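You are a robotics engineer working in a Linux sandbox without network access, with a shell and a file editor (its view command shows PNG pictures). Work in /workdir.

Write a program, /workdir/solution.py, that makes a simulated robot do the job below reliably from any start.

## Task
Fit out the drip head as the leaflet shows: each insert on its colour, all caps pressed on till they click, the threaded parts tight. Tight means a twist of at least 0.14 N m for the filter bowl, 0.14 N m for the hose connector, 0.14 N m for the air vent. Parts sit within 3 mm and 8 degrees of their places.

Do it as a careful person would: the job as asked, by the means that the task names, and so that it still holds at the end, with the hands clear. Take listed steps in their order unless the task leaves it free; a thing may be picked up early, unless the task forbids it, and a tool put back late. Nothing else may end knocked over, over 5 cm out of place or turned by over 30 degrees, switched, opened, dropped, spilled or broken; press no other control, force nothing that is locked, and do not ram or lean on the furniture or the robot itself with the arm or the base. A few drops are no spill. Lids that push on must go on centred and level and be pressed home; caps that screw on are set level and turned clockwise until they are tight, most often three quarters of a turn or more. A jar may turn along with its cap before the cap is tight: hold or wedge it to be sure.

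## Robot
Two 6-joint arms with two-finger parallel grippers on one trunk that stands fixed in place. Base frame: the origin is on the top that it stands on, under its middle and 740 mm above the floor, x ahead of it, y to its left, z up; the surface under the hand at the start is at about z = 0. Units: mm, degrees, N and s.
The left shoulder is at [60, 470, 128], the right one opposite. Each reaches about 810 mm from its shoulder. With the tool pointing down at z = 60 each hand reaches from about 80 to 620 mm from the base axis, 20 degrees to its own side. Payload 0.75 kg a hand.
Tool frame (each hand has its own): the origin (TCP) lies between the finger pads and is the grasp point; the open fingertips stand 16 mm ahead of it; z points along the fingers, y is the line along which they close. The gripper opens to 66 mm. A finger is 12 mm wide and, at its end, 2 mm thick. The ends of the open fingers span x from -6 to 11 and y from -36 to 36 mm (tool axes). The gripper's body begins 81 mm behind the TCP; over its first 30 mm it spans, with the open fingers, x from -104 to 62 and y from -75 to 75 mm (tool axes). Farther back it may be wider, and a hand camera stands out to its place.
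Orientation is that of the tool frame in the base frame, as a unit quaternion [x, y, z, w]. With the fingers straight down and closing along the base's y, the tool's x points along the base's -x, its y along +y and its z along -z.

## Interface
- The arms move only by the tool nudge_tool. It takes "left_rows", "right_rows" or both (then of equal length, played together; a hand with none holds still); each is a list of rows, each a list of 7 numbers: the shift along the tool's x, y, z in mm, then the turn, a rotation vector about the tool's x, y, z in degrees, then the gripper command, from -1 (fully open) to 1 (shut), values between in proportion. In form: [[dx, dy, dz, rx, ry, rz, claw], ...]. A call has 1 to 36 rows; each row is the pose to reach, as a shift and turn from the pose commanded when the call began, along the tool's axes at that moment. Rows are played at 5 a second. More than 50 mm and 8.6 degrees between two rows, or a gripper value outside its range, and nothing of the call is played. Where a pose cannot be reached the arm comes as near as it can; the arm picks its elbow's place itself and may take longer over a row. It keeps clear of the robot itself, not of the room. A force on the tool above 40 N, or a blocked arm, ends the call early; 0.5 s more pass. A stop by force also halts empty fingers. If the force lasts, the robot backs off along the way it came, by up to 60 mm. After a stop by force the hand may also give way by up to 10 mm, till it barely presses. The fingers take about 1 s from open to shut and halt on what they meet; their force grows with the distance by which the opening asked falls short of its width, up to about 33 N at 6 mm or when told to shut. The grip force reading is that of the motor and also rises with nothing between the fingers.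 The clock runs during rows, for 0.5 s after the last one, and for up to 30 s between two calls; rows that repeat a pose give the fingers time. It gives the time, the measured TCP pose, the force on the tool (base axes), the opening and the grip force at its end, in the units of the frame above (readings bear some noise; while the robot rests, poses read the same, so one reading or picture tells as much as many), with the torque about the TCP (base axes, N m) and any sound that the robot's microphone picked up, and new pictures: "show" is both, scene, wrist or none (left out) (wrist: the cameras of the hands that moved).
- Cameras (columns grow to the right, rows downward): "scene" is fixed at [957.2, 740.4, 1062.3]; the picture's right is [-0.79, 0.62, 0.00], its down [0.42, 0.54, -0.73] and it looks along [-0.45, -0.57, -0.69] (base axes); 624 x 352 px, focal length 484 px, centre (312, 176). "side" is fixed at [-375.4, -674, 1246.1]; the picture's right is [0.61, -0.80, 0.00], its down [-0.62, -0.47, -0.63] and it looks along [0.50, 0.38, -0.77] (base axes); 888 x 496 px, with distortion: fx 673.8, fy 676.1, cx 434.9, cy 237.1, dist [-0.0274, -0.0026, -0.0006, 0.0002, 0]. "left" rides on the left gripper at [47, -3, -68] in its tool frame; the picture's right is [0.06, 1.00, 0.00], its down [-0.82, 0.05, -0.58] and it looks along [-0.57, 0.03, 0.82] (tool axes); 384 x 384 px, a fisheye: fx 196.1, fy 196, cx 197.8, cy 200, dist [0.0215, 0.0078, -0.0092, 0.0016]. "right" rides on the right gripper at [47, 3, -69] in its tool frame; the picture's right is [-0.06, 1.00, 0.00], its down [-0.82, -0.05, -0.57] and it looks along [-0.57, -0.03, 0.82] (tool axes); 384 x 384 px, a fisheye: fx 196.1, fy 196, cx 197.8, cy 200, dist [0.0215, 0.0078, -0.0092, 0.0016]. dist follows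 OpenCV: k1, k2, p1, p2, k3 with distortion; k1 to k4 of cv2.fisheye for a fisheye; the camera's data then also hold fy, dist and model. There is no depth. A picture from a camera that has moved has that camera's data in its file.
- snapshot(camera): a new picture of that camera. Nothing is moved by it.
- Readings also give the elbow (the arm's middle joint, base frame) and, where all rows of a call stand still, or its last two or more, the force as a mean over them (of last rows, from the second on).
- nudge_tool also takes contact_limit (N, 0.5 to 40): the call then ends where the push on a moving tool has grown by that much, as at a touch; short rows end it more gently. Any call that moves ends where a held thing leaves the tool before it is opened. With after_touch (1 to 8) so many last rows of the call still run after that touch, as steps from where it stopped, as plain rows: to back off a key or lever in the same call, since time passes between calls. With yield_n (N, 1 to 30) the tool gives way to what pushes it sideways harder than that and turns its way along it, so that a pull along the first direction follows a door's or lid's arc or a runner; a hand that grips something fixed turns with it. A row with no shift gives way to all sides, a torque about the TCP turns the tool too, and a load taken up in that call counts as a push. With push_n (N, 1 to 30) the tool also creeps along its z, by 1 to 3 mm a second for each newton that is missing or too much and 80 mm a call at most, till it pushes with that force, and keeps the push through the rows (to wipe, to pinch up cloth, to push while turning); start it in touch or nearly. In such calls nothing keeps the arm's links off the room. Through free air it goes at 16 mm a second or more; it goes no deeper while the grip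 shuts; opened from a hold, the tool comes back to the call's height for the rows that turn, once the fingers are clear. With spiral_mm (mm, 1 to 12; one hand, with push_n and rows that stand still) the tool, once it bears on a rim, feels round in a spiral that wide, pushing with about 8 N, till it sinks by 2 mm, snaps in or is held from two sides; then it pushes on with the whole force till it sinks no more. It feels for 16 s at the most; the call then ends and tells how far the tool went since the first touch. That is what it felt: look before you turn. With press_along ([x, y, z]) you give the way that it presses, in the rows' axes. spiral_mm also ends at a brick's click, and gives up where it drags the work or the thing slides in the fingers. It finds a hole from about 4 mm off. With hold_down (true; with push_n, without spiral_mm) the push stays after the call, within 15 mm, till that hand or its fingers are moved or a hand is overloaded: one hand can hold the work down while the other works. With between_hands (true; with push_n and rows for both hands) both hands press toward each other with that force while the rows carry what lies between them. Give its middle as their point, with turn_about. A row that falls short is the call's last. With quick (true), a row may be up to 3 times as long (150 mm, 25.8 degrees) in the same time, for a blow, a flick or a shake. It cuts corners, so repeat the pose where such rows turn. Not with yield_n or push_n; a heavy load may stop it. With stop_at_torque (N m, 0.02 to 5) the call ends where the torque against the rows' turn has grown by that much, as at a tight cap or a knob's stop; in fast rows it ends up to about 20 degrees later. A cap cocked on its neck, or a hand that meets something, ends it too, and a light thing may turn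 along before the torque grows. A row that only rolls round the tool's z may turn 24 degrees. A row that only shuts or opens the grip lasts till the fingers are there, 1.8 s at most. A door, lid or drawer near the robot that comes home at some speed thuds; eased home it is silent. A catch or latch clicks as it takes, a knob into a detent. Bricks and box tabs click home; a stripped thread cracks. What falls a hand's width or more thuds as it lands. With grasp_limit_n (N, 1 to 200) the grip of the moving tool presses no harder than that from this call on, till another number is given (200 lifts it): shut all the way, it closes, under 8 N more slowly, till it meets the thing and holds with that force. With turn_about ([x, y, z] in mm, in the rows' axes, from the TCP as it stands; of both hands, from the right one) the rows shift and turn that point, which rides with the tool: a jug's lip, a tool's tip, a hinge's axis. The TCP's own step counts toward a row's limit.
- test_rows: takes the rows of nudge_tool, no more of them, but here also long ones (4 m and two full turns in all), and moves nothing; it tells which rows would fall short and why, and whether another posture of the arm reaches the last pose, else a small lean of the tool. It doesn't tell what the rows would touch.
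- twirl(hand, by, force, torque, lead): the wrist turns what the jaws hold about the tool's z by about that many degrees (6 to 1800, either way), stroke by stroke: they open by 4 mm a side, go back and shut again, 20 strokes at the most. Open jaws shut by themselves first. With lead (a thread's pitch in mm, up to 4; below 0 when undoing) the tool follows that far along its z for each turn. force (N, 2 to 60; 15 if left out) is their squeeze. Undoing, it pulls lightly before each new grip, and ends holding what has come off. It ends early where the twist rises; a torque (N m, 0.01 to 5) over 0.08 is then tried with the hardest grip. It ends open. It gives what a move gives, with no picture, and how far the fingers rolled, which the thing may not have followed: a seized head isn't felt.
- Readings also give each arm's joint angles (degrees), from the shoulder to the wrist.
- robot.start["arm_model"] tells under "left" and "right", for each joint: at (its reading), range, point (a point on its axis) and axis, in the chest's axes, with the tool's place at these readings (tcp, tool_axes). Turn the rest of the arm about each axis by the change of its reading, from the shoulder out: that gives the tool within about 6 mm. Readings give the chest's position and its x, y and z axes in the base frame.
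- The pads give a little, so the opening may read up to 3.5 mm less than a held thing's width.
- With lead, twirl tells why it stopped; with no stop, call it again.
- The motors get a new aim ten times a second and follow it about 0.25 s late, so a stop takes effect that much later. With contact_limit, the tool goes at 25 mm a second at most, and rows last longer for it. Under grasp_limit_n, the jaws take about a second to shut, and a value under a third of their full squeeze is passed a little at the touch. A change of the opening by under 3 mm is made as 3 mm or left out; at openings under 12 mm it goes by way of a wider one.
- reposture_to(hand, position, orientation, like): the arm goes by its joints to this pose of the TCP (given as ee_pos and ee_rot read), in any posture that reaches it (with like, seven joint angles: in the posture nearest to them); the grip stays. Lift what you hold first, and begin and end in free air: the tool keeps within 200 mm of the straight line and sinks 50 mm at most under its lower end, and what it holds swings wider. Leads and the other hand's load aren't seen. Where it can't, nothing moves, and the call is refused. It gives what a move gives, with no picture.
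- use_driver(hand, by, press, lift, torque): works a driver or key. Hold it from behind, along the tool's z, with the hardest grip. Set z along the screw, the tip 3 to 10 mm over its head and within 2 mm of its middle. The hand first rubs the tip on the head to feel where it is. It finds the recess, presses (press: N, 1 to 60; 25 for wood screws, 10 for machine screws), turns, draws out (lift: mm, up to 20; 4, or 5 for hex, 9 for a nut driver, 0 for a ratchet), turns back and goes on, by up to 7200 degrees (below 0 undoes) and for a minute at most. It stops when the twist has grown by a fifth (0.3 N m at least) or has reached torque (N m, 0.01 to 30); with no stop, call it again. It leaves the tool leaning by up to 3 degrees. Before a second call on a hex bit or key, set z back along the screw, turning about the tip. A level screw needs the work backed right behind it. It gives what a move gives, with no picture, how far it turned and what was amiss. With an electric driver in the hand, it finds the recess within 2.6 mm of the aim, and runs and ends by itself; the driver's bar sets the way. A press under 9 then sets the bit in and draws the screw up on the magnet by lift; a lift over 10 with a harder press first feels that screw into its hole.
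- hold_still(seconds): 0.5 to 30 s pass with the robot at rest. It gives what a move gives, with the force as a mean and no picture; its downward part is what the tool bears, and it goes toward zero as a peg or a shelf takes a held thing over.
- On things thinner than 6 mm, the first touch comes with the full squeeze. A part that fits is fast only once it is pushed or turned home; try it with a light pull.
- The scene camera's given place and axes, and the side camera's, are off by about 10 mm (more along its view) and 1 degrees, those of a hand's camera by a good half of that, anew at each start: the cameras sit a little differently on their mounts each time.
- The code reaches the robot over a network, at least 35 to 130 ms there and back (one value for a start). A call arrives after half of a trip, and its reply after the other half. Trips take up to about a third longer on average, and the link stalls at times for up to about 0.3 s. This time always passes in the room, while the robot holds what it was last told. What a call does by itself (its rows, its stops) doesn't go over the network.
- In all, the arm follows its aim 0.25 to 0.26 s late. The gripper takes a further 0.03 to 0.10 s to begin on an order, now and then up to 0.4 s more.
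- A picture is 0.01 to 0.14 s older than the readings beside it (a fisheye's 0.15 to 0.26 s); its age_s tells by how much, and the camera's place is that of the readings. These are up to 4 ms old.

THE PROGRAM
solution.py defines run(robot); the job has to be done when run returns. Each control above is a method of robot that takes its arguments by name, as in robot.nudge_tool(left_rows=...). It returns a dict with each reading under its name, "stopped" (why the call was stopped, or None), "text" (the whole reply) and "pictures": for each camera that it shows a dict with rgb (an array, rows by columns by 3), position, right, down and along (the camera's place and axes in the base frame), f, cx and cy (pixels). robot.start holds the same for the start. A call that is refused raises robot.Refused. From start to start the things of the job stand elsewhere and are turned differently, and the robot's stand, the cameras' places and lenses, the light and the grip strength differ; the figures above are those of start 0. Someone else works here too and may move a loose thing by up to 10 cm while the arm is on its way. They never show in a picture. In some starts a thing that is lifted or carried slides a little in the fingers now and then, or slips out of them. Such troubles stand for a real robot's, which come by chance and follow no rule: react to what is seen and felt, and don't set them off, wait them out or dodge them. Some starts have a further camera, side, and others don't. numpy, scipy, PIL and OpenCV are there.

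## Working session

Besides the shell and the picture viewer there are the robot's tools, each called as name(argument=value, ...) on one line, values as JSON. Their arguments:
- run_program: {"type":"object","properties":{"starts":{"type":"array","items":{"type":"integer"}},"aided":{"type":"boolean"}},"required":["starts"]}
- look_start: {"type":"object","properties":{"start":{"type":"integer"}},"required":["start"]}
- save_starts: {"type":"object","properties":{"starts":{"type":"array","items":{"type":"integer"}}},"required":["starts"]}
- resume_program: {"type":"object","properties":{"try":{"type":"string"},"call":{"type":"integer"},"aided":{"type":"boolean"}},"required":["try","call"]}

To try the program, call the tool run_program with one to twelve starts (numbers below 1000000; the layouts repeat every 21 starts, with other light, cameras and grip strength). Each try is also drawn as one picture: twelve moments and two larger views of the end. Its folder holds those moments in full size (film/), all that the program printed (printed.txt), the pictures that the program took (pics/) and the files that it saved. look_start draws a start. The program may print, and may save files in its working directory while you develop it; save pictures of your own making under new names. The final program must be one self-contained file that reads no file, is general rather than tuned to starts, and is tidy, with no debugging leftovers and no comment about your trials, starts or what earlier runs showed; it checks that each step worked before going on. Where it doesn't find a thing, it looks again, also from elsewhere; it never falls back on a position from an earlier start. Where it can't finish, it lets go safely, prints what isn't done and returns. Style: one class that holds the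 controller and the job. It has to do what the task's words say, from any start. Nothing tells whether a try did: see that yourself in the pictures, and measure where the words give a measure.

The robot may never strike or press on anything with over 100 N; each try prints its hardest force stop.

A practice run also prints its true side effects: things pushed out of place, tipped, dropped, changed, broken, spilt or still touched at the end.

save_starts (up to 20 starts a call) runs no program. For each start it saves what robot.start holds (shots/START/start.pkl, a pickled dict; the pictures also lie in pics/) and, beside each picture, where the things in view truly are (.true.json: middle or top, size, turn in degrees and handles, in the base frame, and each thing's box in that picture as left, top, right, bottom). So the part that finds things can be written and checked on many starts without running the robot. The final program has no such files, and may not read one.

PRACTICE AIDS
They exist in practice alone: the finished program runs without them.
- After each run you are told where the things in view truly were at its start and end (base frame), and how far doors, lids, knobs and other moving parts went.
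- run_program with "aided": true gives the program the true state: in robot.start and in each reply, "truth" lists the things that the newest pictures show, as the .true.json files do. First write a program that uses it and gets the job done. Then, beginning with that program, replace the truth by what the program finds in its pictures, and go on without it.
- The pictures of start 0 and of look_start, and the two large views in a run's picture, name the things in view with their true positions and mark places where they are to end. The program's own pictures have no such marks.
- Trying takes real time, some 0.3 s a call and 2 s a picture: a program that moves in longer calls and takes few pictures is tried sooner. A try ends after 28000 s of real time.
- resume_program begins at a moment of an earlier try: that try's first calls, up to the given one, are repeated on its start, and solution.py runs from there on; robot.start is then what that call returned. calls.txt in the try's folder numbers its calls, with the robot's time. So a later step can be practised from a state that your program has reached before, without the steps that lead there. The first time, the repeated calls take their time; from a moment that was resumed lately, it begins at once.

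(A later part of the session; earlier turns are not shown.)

```bash
cd /workdir && ls && cat build.sh devrun.sh rep.sh && wc -l src/*.py
```

```text
__pycache__
build.sh
cam.py
core.py
dev.py
devrun.sh
ed.py
exp_base.py
exp_drop.py
fit0.py
kin.py
kin2.py
lib0.py
offline.py
pics
rep.sh
resume.sh
runs
shapefit.py
shots
solution.py
src
src_bak_015
src_bak_017
src_bak_018
start0
stats.py
t1.py
t10.py
t11.py
t12.py
t13.py
t14.py
t15.py
t16.py
t17.py
t18.py
t19.py
t2.py
t20.py
t21.py
t22.py
t23.py
t24.py
t25.py
t26.py
t27.py
t28.py
t29.py
t3.py
t30.py
t31.py
t32.py
t33.py
t34.py
t35.py
t36.py
t37.py
t38.py
t39.py
t4.py
t40.py
t41.py
t42.py
t43.py
t44.py
t45.py
t46.py
t47.py
t48.py
t49.py
t5.py
t50.py
t51.py
t52.py
t53.py
t54.py
t55.py
t56.py
t6.py
t60.py
t61.py
t62.py
t63.py
t64.py
t65.py
t66.py
t67.py
t68.py
t69.py
t7.py
t70.py
t71.py
t72.py
t73.py
t74.py
t75.py
t76.py
t77.py
t78.py
t79.py
t8.py
t80.py
t81.py
t82.py
t9.py
tmp
#!/bin/sh
cd /workdir; cat src/[a-y]_*.py > core.py
#!/bin/sh
# freezes the present core + harness into solution.py, so that edits during a run do no harm; $1 = chance of an injected drop per pick
cd /workdir; ./build.sh
{ cat core.py; echo; sed -e '/from core import/d' -e "s/DROP = 0.0;/DROP = ${1:-0.0};/" dev.py; echo "def run(robot):"; echo "    traced(DripHeadJob)(robot).run()"; } > solution.py
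python3 -c "import solution"
#!/bin/sh
for d in runs/$1_start*; do echo "## $d"; grep -v "heard': .\{0,3\}snap.\{0,3\}}\|torque grew" $d/dev.txt | grep "SETBACK\|END\| ! \|inspect\|survey\|RELAY\|Traceback\|Error" | sed -e 's/; the commanded pose is now the measured one//' | cut -c1-${2:-190}; done
  109 src/a_head.py
  385 src/b_math.py
  334 src/c_core.py
   71 src/d_survey.py
  189 src/e_parts.py
  152 src/f_plan.py
  276 src/g_hands.py
  133 src/h_job.py
 1649 total
```

```bash
cd /workdir && ./devrun.sh && tail -5 solution.py && cat src/a_head.py src/h_job.py
```

```text
            s.say('head', unstep(s.head), [(p.kind, *middle(p).round().astype(int).tolist(), round(float(p.votes), 2)) for p in s.parts]); s.checkpoint()
    return T
def readlog0(run): return [pickle.load(open(f'/workdir/runs/{run}/log.pkl', 'rb'))[2]]
def run(robot):
    traced(DripHeadJob)(robot).run()
"""Fits out the drip head: inserts, clear caps, blanking caps, filter screen, bowl, connector and vent.

The hand cameras do all the measuring. The drip head serves as the calibration target for the arms' joint
offsets, the fingers as that for the cameras' mounts. Poses are 4 x 4 matrices; units are mm and degrees.
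"""
import re
from contextlib import suppress
from types import SimpleNamespace as Record

import cv2
import numpy as np
from scipy.optimize import least_squares
from scipy.spatial.transform import Rotation

HANDS = ("left", "right")
UP = np.array([0.0, 0.0, 1.0])

# The arms: shoulder places, link offsets, joint limits kept by the planner, and how the joints give way.
SHOULDER = {"left": np.array([60.0, 470.0, 128.0]), "right": np.array([60.0, -470.0, 128.0])}
JOINT_SIGN = {"left": np.array([-1, 1, 1, -1, 1, -1]), "right": np.ones(6)}
LINKS = np.array([[0, 0, 0], [59.55, 0, 300], [0, 0, 300], [0, 0, 0], [0, 0, 0], [0, 0, 199.8]])
JOINT_LOW = np.array([-150, -90, 26, -120, 12, -165])
JOINT_HIGH = np.array([150, 64, 151, 120, 121, 165])
ELBOW_ROOM, ELBOW_BENT = 128.0, 54.0
JOINT_SAG = np.array([[0, 0.95, 0, 0, 0, 0], [0, 0.7, 0.33, 0, 0, 0], [0, 0.18, -0.1, 0, 0.21, 0]])
JOINT_PLAY, PLAY_PER_SAG = np.array([0.16, 0.42, 0.25, 0.13, 0.18, 0.14]), np.array([0, 0.57, 0.65, 0, 0, 0])
JOINT_STIFFNESS = np.array([80, 430, 227, 20, 37, 10]) * np.pi / 180
FULL_OPENING, EMPTY = 66.0, 2.5

# A finger's outline as its hand's camera sees it: (from, to, samples), y counted from the half opening.
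FINGER_EDGES = [((14.6, 15.18, -15.53), (8.5, 1.85, 14.5), 20),
                ((7.3, 0.25, 14.16), (2.8, 0.24, 13.57), 6),
                ((-3.0, 0.48, 8.6), (-24.1, 6.5, -50.1), 30)]
FINGER_SHADE = [[(8.5, 0.2, 15.5), (0, 0.2, 14), (-33, 9, -76), (-20, 30, -95), (20, 70, -85), (28, 70, -62),
                 (22, 31, -51)],
                [(27, 12, -42), (27, 50, -42), (32, 50, -75), (10, 12, -75)]]
PINCH = (3.5, 0.0, 12.0)

# Colours as they look once the table's wood has been balanced to WOOD.
WOOD = np.array([225.0, 172.0, 100.0])
COLOURS = {"board": (205, 150, 90), "grey": (128, 122, 116), "thread": (95, 90, 85), "dark": (60, 55, 50),
           "red": (205, 55, 45), "blue": (50, 90, 170), "yellow": (225, 185, 45), "clear": (185, 175, 150),
           "milky": (200, 190, 175),
           "orange": (215, 100, 35), "green": (55, 135, 55), "mesh": (150, 100, 50)}

# The drip head in its own frame: origin on the table under the middle of the outlets, y toward the filter.
OUTLETS = [(x, y, colour) for x, row in ((-28, ("dark", "blue", "red", "yellow")), (28, ("yellow", "dark", "blue", "red")))
           for y, colour in zip((-75, -25, 25, 75), row)]
SOCKET, STUDS = (0, 143.2), {"connector": (-34, 208.7), "vent": (34, 208.7)}
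HEAD_CYLINDERS = ([(x, y, r, z0, z1, c) for x, y, colour in OUTLETS
                   for r, z0, z1, c in ((18.5, 38, 39.1, colour), (13.3, 39.1, 46.1, "dark"), (9.7, 46.1, 55.6, "dark"))]
                  + [(*SOCKET, 27.9, 12, 38, "grey"), (*SOCKET, 20.4, 38, 48.9, "thread"), (*SOCKET, 5.8, 48.9, 66, "thread")]
                  + [(*stud, 8.8, 36.7, 50, "grey") for stud in STUDS.values()])
HEAD_BOXES = [((-59.7, -101.5, 12), (59.7, 103.4, 38)), ((-50.1, 194.1, 12), (50.1, 223.5, 36.7)),
              ((-9, 100, 16), (9, 200, 34))]

# The loose parts as stacks of cylinders (radius, from, to, colour), upright on the table.
INSERTS, THREADED = ("red", "blue", "yellow"), ("bowl", "connector", "vent")
SHAPES = {**{colour: [(5.8, 0.5, 33.4, colour)] for colour in INSERTS},
          "cap": [(13.35, 0, 28.5, "clear"), (13.35, 28.5, 31.9, "milky"), (2.2, 31.9, 42.5, "milky")],
          "blank": [(13.5, 0, 15.3, "dark")],
          "screen": [(14.8, 0, 6.8, "red"), (13.5, 6.8, 48.4, "mesh"), (14.8, 48.4, 55.2, "red")],
          "bowl": [(26.7, 0, 15.3, "dark"), (23.7, 15.3, 63, "dark"), (21, 63, 66, "dark")],
          "connector": [(15.6, 0, 17, "orange"), (7.9, 17, 40, "orange"), (6.4, 40, 44, "orange")],
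          "vent": [(15.5, 0, 14.5, "green"), (13.7, 14.5, 29, "green"), (10.1, 29, 37, "green"), (4, 37, 41, "green")]}

# Where each part is pinched: the height above its foot, and its width there.
GRIPS = {**{colour: (25, 12) for colour in INSERTS}, "cap": (22, 27), "blank": (9, 27), "screen": (44, 28),
         "bowl": (52, 48), "connector": (30, 16), "vent": (27, 27)}
TIGHTENING_GRIPS = {**GRIPS, "connector": (11, 31)}
REVERSIBLE = (*INSERTS, "screen")

# By how much the narrow end of a lying part dips.
DIPS = {"connector": 18.5, "vent": 7.0, "bowl": 3.5}

# Angles between the fingers and a part's axis, by how far the part is tipped when it is taken and when it is put down.
SLANTS = {(0, 0): (0, 12, 24, 36, -12, -24), (90, 0): (48, 55, 61, -42, -48), (90, 90): (90, -90, 70, -70, 110, -110),
          (180, 90): (135, 125, 145, -135, -125, -145)}

# The threads' pitch and their length in degrees.
PITCH, THREAD = 3.0, 1080.0

# The wrist's torque (N m, its own friction included) as a thread runs free, is tight and ends.
RUNNING, TIGHT, HARD_STOP = 0.18, 0.26, 0.36

# Heights of a part's foot on the head: where it first meets its place, and where it is home.
ENTRY = {**{colour: 56 for colour in INSERTS}, "cap": 56, "blank": 56, "screen": 66, "bowl": 53, "connector": 50, "vent": 50}
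HOME = {**{colour: 38 for colour in INSERTS}, "cap": 46, "blank": 46, "screen": 38, "bowl": 38, "connector": 37, "vent": 37}

# The leaflet's steps: which part goes where.
STEPS = ([(colour, (x, y)) for x, y, colour in OUTLETS if colour in INSERTS]
         + [("cap", (x, y)) for x, y, colour in OUTLETS if colour in INSERTS]
         + [("blank", (x, y)) for x, y, colour in OUTLETS if colour not in INSERTS]
         + [("screen", SOCKET), ("bowl", SOCKET), *STUDS.items()])

# The robot's own bases and its camera post, as cylinders on the table.
STANDS = ([(*SHOULDER[hand][:2], radius, 0, top) for hand in HANDS for radius, top in ((104, 20), (62, 190))]
          + [(0, 0, 48, 0, 60), (-5, 0, 35, 0, 130), (-30, 0, 35, 0, 400)])
MAP_CORNER, MAP_CELL, MAP_SIZE = np.array([-150.0, -800.0, 0.0]), 5.0, (190, 300)

# The part of each shape that shows a tint, where that is not all of it.
KINDS_BY_TINT = {"red": ("red", "screen"), "blue": ("blue",), "yellow": ("yellow",), "orange": ("connector",),
                 "green": ("vent",), "grey": ("cap", "blank", "bowl")}
TINTED = {"cap": [(13.4, 27, 32, "milky")], "screen": SHAPES["screen"][2:]}
BOARD = ((-72, -112, 0), (72, 232, 12))

# The wooden rack that stands loose on the table, in its own frame.
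RACK_PLATE = ((-71, -47, 0), (71, 47, 10))
RACK_COLLARS = [(x, y, 11, 10, 23) for x in (-50, 0, 50) for y in (-25, 25)]

    # ------------------------------------------------------------------ the job

    def get_ready(self):
        for hand in HANDS:
            self.measure_mount(self.view(hand, self.robot.start))
        self.find_head()
        for hand in HANDS:
            self.calibrate_arm(hand)
        for hand in HANDS[::-1]:
            self.survey(hand)
        self.raise_walls()

    def wanted(self, kind):
        """How many parts of this kind are still to be fitted."""
        return sum(step[0] == kind for step in STEPS[len(self.fitted):])

    def loose(self, kind):
        return [part for part in self.parts if part.kind == kind and self.on_table(part)]

    @staticmethod
    def doubtful(part):
        return not part.examined and (part.quality < 0.25 or tip_of(part.pose) > 0)

    def choose(self, kind):
        """The loose part of this kind that is surest to be there; None if further surveys show none either."""
        for turned in (0, 12, -12, 24, -24):
            for hand in HANDS[::-1] if turned else ():
                self.survey(hand, turned)
            for part in sorted(self.loose(kind), key=lambda part: part.failures / 3 - min(part.votes, 0.6) + tip_of(part.pose) / 300):
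                if self.doubtful(part) and among(part, self.parts):
                    part.quality = 0.0
                    view = self.inspect(middle(part), 170)
                    if not (view and self.examine(view, part) or part.quality):
                        self.parts = [other for other in self.parts if other is not part]
                if among(part, self.parts) and part.kind == kind:
                    return part

    def search(self, part, seat):
        """Looks round where a part was last, till as many of its kind are known as are still to be fitted."""
        spot = middle(part) * (1, 1, 0)
        for reach, heading in [(0, 0)] + [(140, heading) for heading in (0, 120, 240, 60, 180, 300)]:
            self.inspect(spot + reach * axis_turn(2, heading)[:, 0], 230)
            if not (reach or self.all_known(part.kind)) and np.linalg.norm((spot - seat[:3, 3])[:2]) < 25:
                self.retake(part, seat)
            if self.all_known(part.kind):
                return

    def all_known(self, kind):
        return sum(part.votes > 0.2 for part in self.loose(kind)) >= self.wanted(kind)

    def on_table(self, part):
        cell = np.clip((middle(part) - MAP_CORNER)[:2] / MAP_CELL, 0, np.subtract(MAP_SIZE, 1)).round().astype(int)
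        return grown(self.table, 5)[tuple(cell)]

    def seated(self, view, kind, seat):
        """Whether the view shows an insert or the screen standing at its seat."""
        top = SHAPES[kind][-1]
        return self.tinted_share(view, kind, seat, [(top[0] - 1, max(top[1], 23), top[2] - 1, top[3])]) > 0.6

    def fit(self, kind, spot):
        """Brings one part to its seat on the head."""
        seat, part, trouble = self.head @ pose((*spot, HOME[kind])), None, None
        for _ in range(20):
            try:
                if trouble:
                    self.recover(part, seat)
                    trouble = None
                if not among(part, self.parts) or part.kind != kind or self.doubtful(part) or part.failures > 2:
                    part = self.choose(kind)
                if part is None:
                    break
                move = self.plan(part, seat)
                self.pick(part, move)
                if move.goal is not seat:
                    self.set_down(move.hand, move.body)
                    continue
                view = self.install(move.hand, move.body)
                if kind in REVERSIBLE and not self.seated(view, kind, seat):
                    part.pose = seat
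                    raise self.Setback(f"the {kind} part is not at its seat")
                self.fitted.append(Record(kind=kind, seat=(*spot, HOME[kind])))
                return
            except self.Setback as setback:
                trouble = setback
        raise self.Setback(f"the {kind} part could not be fitted ({trouble or 'none was found'})")

    def recover(self, part, seat):
        """Frees the hands after a setback, and looks for the part if it has gone astray."""
        for hand in HANDS:
            self.free_hand(hand)
        if part:
            part.failures += 1
            if not (among(part, self.parts) and part.quality):
                self.search(part, seat)

    def free_hand(self, hand):
        """Lifts the hand clear, and puts aside what it still holds."""
        arm, tool = self.arms[hand], self.tool(hand)
        if arm.held:
            arm.held.pose = tool @ arm.hold
            self.grip(hand, 0)
            if self.width(hand) < EMPTY:
                self.upset.add(arm.held.kind)
                arm.held = arm.hold = None
        if tool[2, 3] < 110:
            self.go(hand, self.raised(hand, tool, max(tool[2, 3] + 40, 100)), stride=10)
        if arm.held:
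            self.put_aside(hand)

    def put_aside(self, hand):
        """Stands or lays what the hand holds on the nearest free spot."""
        arm = self.arms[hand]
        part, way = arm.held, Record(cost=0.0, hand=hand, hold=arm.hold)
        for tip in (0, 90):
            for spot in self.free_spots(part, part.pose):
                for heading in range(0, 360, 60 if tip else 360):
                    for move in self.moves_to(part, [way], resting(part.kind, spot, 0, tip, heading)):
                        return self.set_down(hand, move.body)
        raise self.Setback(f"there is no place to put the {part.kind} part down")

    def run(self):
        try:
            self.get_ready()
            for kind, spot in STEPS:
                self.fit(kind, spot)
        except self.Setback as setback:
            print(f"Stopped: {setback}.")
            print("Not fitted:", ", ".join(kind for kind, _ in STEPS[len(self.fitted):]))
        for hand in HANDS:
            for action in (self.free_hand, self.park):
                with suppress(self.Setback):
                    action(hand)
```

```bash
cd /workdir && cat src/g_hands.py
```

```text
    # ------------------------------------------------------------------ picking up

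    def inspect(self, point, distance=190):
        """Takes stock of what lies round a point, with the nearer free hand that gets there; gives the view."""
        for hand in sorted(HANDS, key=lambda hand: np.linalg.norm(SHOULDER[hand] - point)):
            for swing in (self.chance.uniform(-40, 40), 0, 70, -70):
                view = not self.arms[hand].held and self.look_at(hand, point, distance, swing)
                if view:
                    self.take_stock(view)
                    return view

    def locate(self, view, part, guesses, reaches=(8, 6, 4, 3, 2, 2), least=0.4):
        """Measures a loose part's pose by its outline, from the best of these guesses; False if the view doesn't show it."""
        fits = []
        for guess in guesses:
            if tip_of(guess) == 90:
                spread, axes = (4, 4, 1.2, 4 if part.kind in DIPS else 0.01, 0.01, 10), level_axes(guess[:3, 2])
            else:
                spread, axes = (4, 4, 1.2, 0.01, 0.01, 0.01), np.eye(3)
            fit = self.sight_part(view, part.kind, guess, spread, reaches, axes, least)
            if fit and self.tinted_share(view, part.kind, fit.pose) > (0.3 if fit.share > 0.4 else 0.75):
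                merit = fit.share + 0.15 * (guess is guesses[0] and part.kind in INSERTS)
                if part.kind == "cap" and tip_of(guess):
                    merit += 0.4 * self.tinted_share(view, "cap", fit.pose, SHAPES["cap"][-1:]) - 0.15
                fits.append((merit, fit.pose))
        if fits:
            part.pose, part.quality, part.votes = max(fits, key=lambda fit: fit[0])[1], 2.0, 1.5
        return bool(fits)

    def examine(self, view, part, *guesses):
        """Finds out how a part rests, and which way round; only a view from above settles that."""
        kind, spot = part.kind, middle(part)
        floor = self.floor_at(spot)
        guesses = ([*guesses, part.pose] + [resting(kind, spot, floor, tip) for tip in (0, 180)[:1 + (kind == "bowl")]]
                   + [resting(kind, spot, floor, 90, heading) for heading in headings(kind, 30)])
        found = self.locate(view, part, guesses)
        part.examined = found and angle_between(spot - view.camera[:3, 3], -UP) < 25
        if tip_of(part.pose) == 90:
            self.upset.add(kind)
        elif found and kind == "blank":
            part.pose = resting(kind, middle(part), floor, 180 * (kind in self.upset and self.unevenness(view, part) > 0.3))
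        return found

    @staticmethod
    def unevenness(view, part):
        """How unevenly lit the upper end of a standing part is: a hollow has shade in it."""
        radius, _, length, _ = SHAPES[part.kind][-1]
        disc = np.vstack([share * radius * axis_turn(2, np.arange(0, 360, 15))[:, :, 0] for share in (0.3, 0.6, 0.75)])
        pixels = pixels_of(view, carry(part.pose, disc + length * UP * (tip_of(part.pose) == 0)))
        return np.ptp(np.percentile(np.log(sample(view.image[..., 1], pixels) + 10), (10, 90)))

    @staticmethod
    def tinted_share(view, kind, body, shape=None):
        """How much of a part at this pose, or of this piece of its shape, shows the tint of its kind."""
        shape = shape or TINTED.get(kind, SHAPES[kind])
        tint = next(tint for tint, kinds in KINDS_BY_TINT.items() if kind in kinds)
        area = silhouette(view, body, shape) & (view.free > 0)
        return view.tints[tint][area].mean() if area.any() else 0.0

    def pick(self, part, move):
        """Takes a part between the fingertips and lifts it, correcting the aim on the way down."""
        hand, arm, kind, planned = move.hand, self.arms[move.hand], part.kind, part.pose
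        self.park(HANDS[hand == "left"])
        arm.local = np.eye(4)
        hover = max(40, 75 - carry(move.pick, PINCH)[2])
        view = self.travel(hand, self.raised(hand, move.pick, move.pick[2, 3] + hover), move.opening, look=True)
        part.quality = 0.0
        self.take_stock(view)
        if not (among(part, self.parts) and part.kind == kind
                and (part.examined and self.locate(view, part, [part.pose]) or self.examine(view, part, planned))):
            raise self.missing(part, "is not where it was seen")
        tool = displacement(kind, planned, part.pose) @ move.pick
        change = unstep(np.linalg.inv(move.pick) @ tool)
        if (np.linalg.norm(carry(tool, PINCH) - carry(move.pick, PINCH)) > 12 or np.linalg.norm(change[3:]) > 15
                or joint_margin(hand, tool) < 0 or self.clearance(tool[None], move.opening, part)[0] < min(move.room - 2, 1)):
            raise self.Setback(f"the {kind} part has to be taken another way")
        view = self.go(hand, shifted(tool, 15 * UP), stride=10, look=True)
        if not self.locate(view, part, [part.pose], (4, 3, 2, 2), 0.2):
            raise self.missing(part, "is no longer under the hand")
        if not self.seize(part, move, displacement(kind, planned, part.pose) @ move.pick, hover + 5):
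            raise self.missing(part, "was not between the fingers")

    def missing(self, part, how):
        """The setback of a part that is missing; what is known of it is now in doubt."""
        part.votes, part.quality, part.examined = min(part.votes, 0.3), 0.0, False
        return self.Setback(f"the {part.kind} part {how}")

    def seize(self, part, move, tool, rise):
        """Goes down to this tool pose, shuts the fingers and lifts the part; False if they find none."""
        hand, arm, kind = move.hand, self.arms[move.hand], part.kind
        self.descend(hand, tool, free=True)
        if np.linalg.norm(carry(self.tool(hand), PINCH) - carry(tool, PINCH)) > 4.5:
            raise self.Setback(f"the fingers did not get down round the {kind} part")
        self.grip(hand, 0)
        if not self.grips(hand, kind):
            self.grip(hand, move.opening)
            return False
        self.parts = [other for other in self.parts if other is not part]
        arm.held, arm.hold = part, pinched(np.linalg.inv(self.tool(hand)) @ tool @ move.hold)
        self.measure_hold(self.go(hand, self.raised(hand, tool, tool[2, 3] + rise), stride=12, look=True), 1.0)
        return True

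    def retake(self, part, seat):
        """Feels for a part that may have dropped onto its own seat, and puts it aside if it is there."""
        for way in sorted(self.ways_to_take(part, shifted(seat, 4 * UP), (0,)), key=lambda way: way.cost)[:1]:
            self.park(HANDS[way.hand == "left"])
            self.sight_head(self.travel(way.hand, self.raised(way.hand, way.pick, way.pick[2, 3] + 45), way.opening, look=True))
            self.seize(part, way, way.pick, 60)
            self.free_hand(way.hand)

    def grips(self, hand, kind):
        """Whether the opening is that of fingers shut on a part of this kind."""
        return -4.5 < self.width(hand) - GRIPS[kind][1] < 2.5

    def measure_hold(self, view, doubt):
        """Measures how the part sits in the fingers: about as before, unless a slip explains the picture better."""
        arm, tool = self.arms[view.hand], self.tool(view.hand)
        if not self.grips(view.hand, arm.held.kind):
            raise self.Setback(f"the {arm.held.kind} part has slipped in the {view.hand} hand")
        along = 0.15 if arm.held.kind == "cap" else 0.7
        same, slipped = (self.sight_part(view, arm.held.kind, tool @ arm.hold, spread, reaches, tool[:3, :3], least)
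                         for spread, reaches, least in ((doubt * np.array([1, 0.5, along, 0.7, 1.5, 0.01]), (4, 3, 2, 2), 0.25),
                                                        ((2.5, 0.4, 4, 0.7, 8, 0.01), (10, 8, 6, 4, 3, 2, 2), 0.4)))
        fit = slipped if slipped and slipped.count > 1.3 * (same.count if same else 0) else same
        if fit:
            arm.hold = np.linalg.inv(tool) @ fit.pose
        return fit

    # ------------------------------------------------------------------ putting down

    def descend(self, hand, goal, stride=3.5, **options):
        """Goes down in even steps, which the joints follow best, and sideways to the goal's line at the first of them."""
        drop = self.tool(hand)[2, 3] - goal[2, 3]
        count = int(max(1, round(abs(drop) / stride)))
        reply = self.play(hand, shifted(goal, np.linspace(drop, 0, count + 1)[1:, None] * UP), **options)
        if reply["stopped"]:
            raise self.Setback(f"the {hand} hand was stopped: {reply['stopped']}")
        return reply

    def foot(self, hand):
        return (self.tool(hand) @ self.arms[hand].hold)[:3, 3]

    def holding(self, hand, body, height):
        """The tool pose that has the held part at this pose, but with its foot at this height."""
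        return shifted(body, (height - body[2, 3]) * UP) @ np.linalg.inv(self.arms[hand].hold)

    def release(self, hand):
        """Takes the push off, opens the fingers a little and rises; gives the view from there."""
        arm, tool = self.arms[hand], self.tool(hand)
        self.play(hand, [tool])
        self.grip(hand, self.width(hand) + 10)
        arm.held = arm.hold = None
        return self.go(hand, self.raised(hand, tool, tool[2, 3] + 45), stride=10, look=True)

    def set_down(self, hand, body):
        """Puts the held part on a free spot of the table."""
        part = self.arms[hand].held
        view = self.travel(hand, self.holding(hand, body, body[2, 3] + 25), look=True)
        if self.width(hand) < EMPTY:
            raise self.Setback(f"the {part.kind} part has left the {hand} hand")
        if self.grips(hand, part.kind):
            self.measure_hold(view, 0.4)
        self.descend(hand, self.holding(hand, body, body[2, 3] + 4), free=True)
        self.descend(hand, self.holding(hand, body, body[2, 3] - 2.5))
        part.pose, part.quality, part.examined = shifted(body, (self.foot(hand) - body[:3, 3]) * (1, 1, 0)), 0.5, False
        self.parts.append(part)
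        self.take_stock(self.release(hand))

    def enter(self, hand, body):
        """Lowers the held part into, or over, its place on the head; if it lands on the rim, aims afresh."""
        kind = self.arms[hand].held.kind
        entry = ENTRY[kind]
        hover = max(entry + 17, {"cap": 82, "bowl": 108}.get(kind, 0))
        view = self.travel(hand, self.holding(hand, body, hover), look=True)
        for trial in range(8):
            self.sight_head(view)
            self.measure_hold(view, 0.4 if trial == 0 else 1.0)
            if kind in THREADED and angle_between(self.arms[hand].hold[:3, 2], -UP) > 5:
                raise self.Setback(f"the {kind} part sits too crooked in the fingers to be turned")
            aim = shifted(body, 0.35 * trial * (trial > 1) * axis_turn(2, 150 * trial)[:, 0])
            self.descend(hand, self.holding(hand, aim, entry + 4), free=True)
            self.descend(hand, self.holding(hand, aim, entry - 7))
            if not self.grips(hand, kind):
                raise self.Setback(f"the {kind} part has slipped in the {hand} hand")
            if self.foot(hand)[2] < entry - 2.7:
                return
            view = self.go(hand, self.holding(hand, body, hover), stride=6, look=True)
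        raise self.Setback(f"the {kind} part would not go into its place")

    def press(self, hand, body, force):
        """Pushes the held part straight down toward its home, following it if it has slid up between the fingers."""
        home = HOME[self.arms[hand].held.kind]
        height = np.clip(self.foot(hand)[2] - 1, home - 7, home)
        self.play(hand, [self.holding(hand, body, height)] * 5, push=np.linspace(0, force, 5))

    def install(self, hand, body):
        """Puts the held part home on the head and lets go; gives the view from above it."""
        arm, clicks = self.arms[hand], self.clicks
        kind = arm.held.kind
        if kind in THREADED:
            body, span = self.stroke(hand, body, arm.hold, GRIPS[kind][1])
            self.enter(hand, body)
            self.screw(hand, body, span)
            return self.release(hand)
        self.enter(hand, body)
        self.descend(hand, self.holding(hand, body, HOME[kind]))
        if kind in ("cap", "blank"):
            for force in (12, 18, 24, 28):
                if self.clicks == clicks:
                    self.press(hand, body, force)
            if self.clicks == clicks:
                raise self.Setback(f"the {kind} part did not click")
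        elif self.foot(hand)[2] > HOME[kind] + 2.5:
            self.press(hand, body, 8)
        return self.release(hand)

    # ------------------------------------------------------------------ screwing

    def screw(self, hand, body, span):
        """Turns the held part clockwise, stroke by stroke, till it runs home, and tightens it."""
        part, turned = self.arms[hand].held, 0.0
        start = min(self.foot(hand)[2], HOME[part.kind] + PITCH * THREAD / 360)
        for stroke in range(int(THREAD / span) + 8):
            with suppress(self.Setback):
                if stroke:
                    span = self.regrip(hand, part, body, GRIPS)
                    self.play(hand, [self.tool(hand)], push=3)
                before, angle = self.joints(hand)[5], min(span, THREAD + 30 - turned if turned < THREAD else 150)
                reply = self.roll(hand, angle, 10 if turned + angle < THREAD - 70 else 7, stop_at_torque=0.15)
                turned, stiff = turned + self.joints(hand)[5] - before, "torque" in (reply["stopped"] or "")
                body = shifted(body, (max(HOME[part.kind], start - PITCH * turned / 360) - body[2, 3]) * UP)
                if stiff and turned < THREAD / 2:
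                    break
                if (stiff or turned >= THREAD) and self.tighten(hand, part, body):
                    return
        else:
            self.release(hand)
            raise self.Setback(f"the {part.kind} part did not get tight")
        while turned > -90:
            span = self.regrip(hand, part, body, GRIPS, undoing=True)
            self.roll(hand, -span, 10)
            turned -= span
        raise self.Setback(f"the {part.kind} part sat cocked on its thread")

    def regrip(self, hand, part, body, grips, undoing=False):
        """Opens, rolls back and takes the part on its thread anew; gives the angle by which it can then be turned."""
        arm, tool, (height, width) = self.arms[hand], self.tool(hand), grips[part.kind]
        hold = nominal_hold(part.kind, 0, height)
        body, span = self.stroke(hand, body, hold, width)
        goal = spun(body @ np.linalg.inv(hold), span * undoing)
        above = body[2, 3] + GRIPS[part.kind][0] + PINCH[2] + 7
        self.play(hand, [tool])
        self.grip(hand, max(self.width(hand), GRIPS[part.kind][1]) + 9)
        arm.held = arm.hold = None
        self.go(hand, pose((*goal[:2, 3], above), tool[:3, :3]), stride=8)
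        self.roll(hand, inverse(hand, goal)[5] - arm.offsets[5] - self.joints(hand)[5], 24)
        self.descend(hand, goal, free=True, opening=width + 9)
        self.grip(hand, 0)
        if abs(self.width(hand) - width + 1) > 4:
            raise self.Setback(f"the fingers did not close on the {part.kind} part")
        arm.held, arm.hold = part, hold
        return span

    def tighten(self, hand, part, body):
        """Twists the part by small steps, with the firmest grip that it offers; tells whether it took the torque."""
        torques = [0.0]
        for _ in range(4):
            span = self.regrip(hand, part, body, TIGHTENING_GRIPS)
            for _ in range(int(min(span, 34) / 1.7)):
                torques.append(self.roll(hand, 1.7, 2, rest=3)[hand + "_moment"][2])
                if min(torques[-2:]) > HARD_STOP or torques[-1] > 1.25 * HARD_STOP:
                    return True
            if len(torques) > 12 and np.median(torques[-8:]) < RUNNING:
                return False
        return len(torques) > 12 and np.median(torques[-12:]) > TIGHT
```

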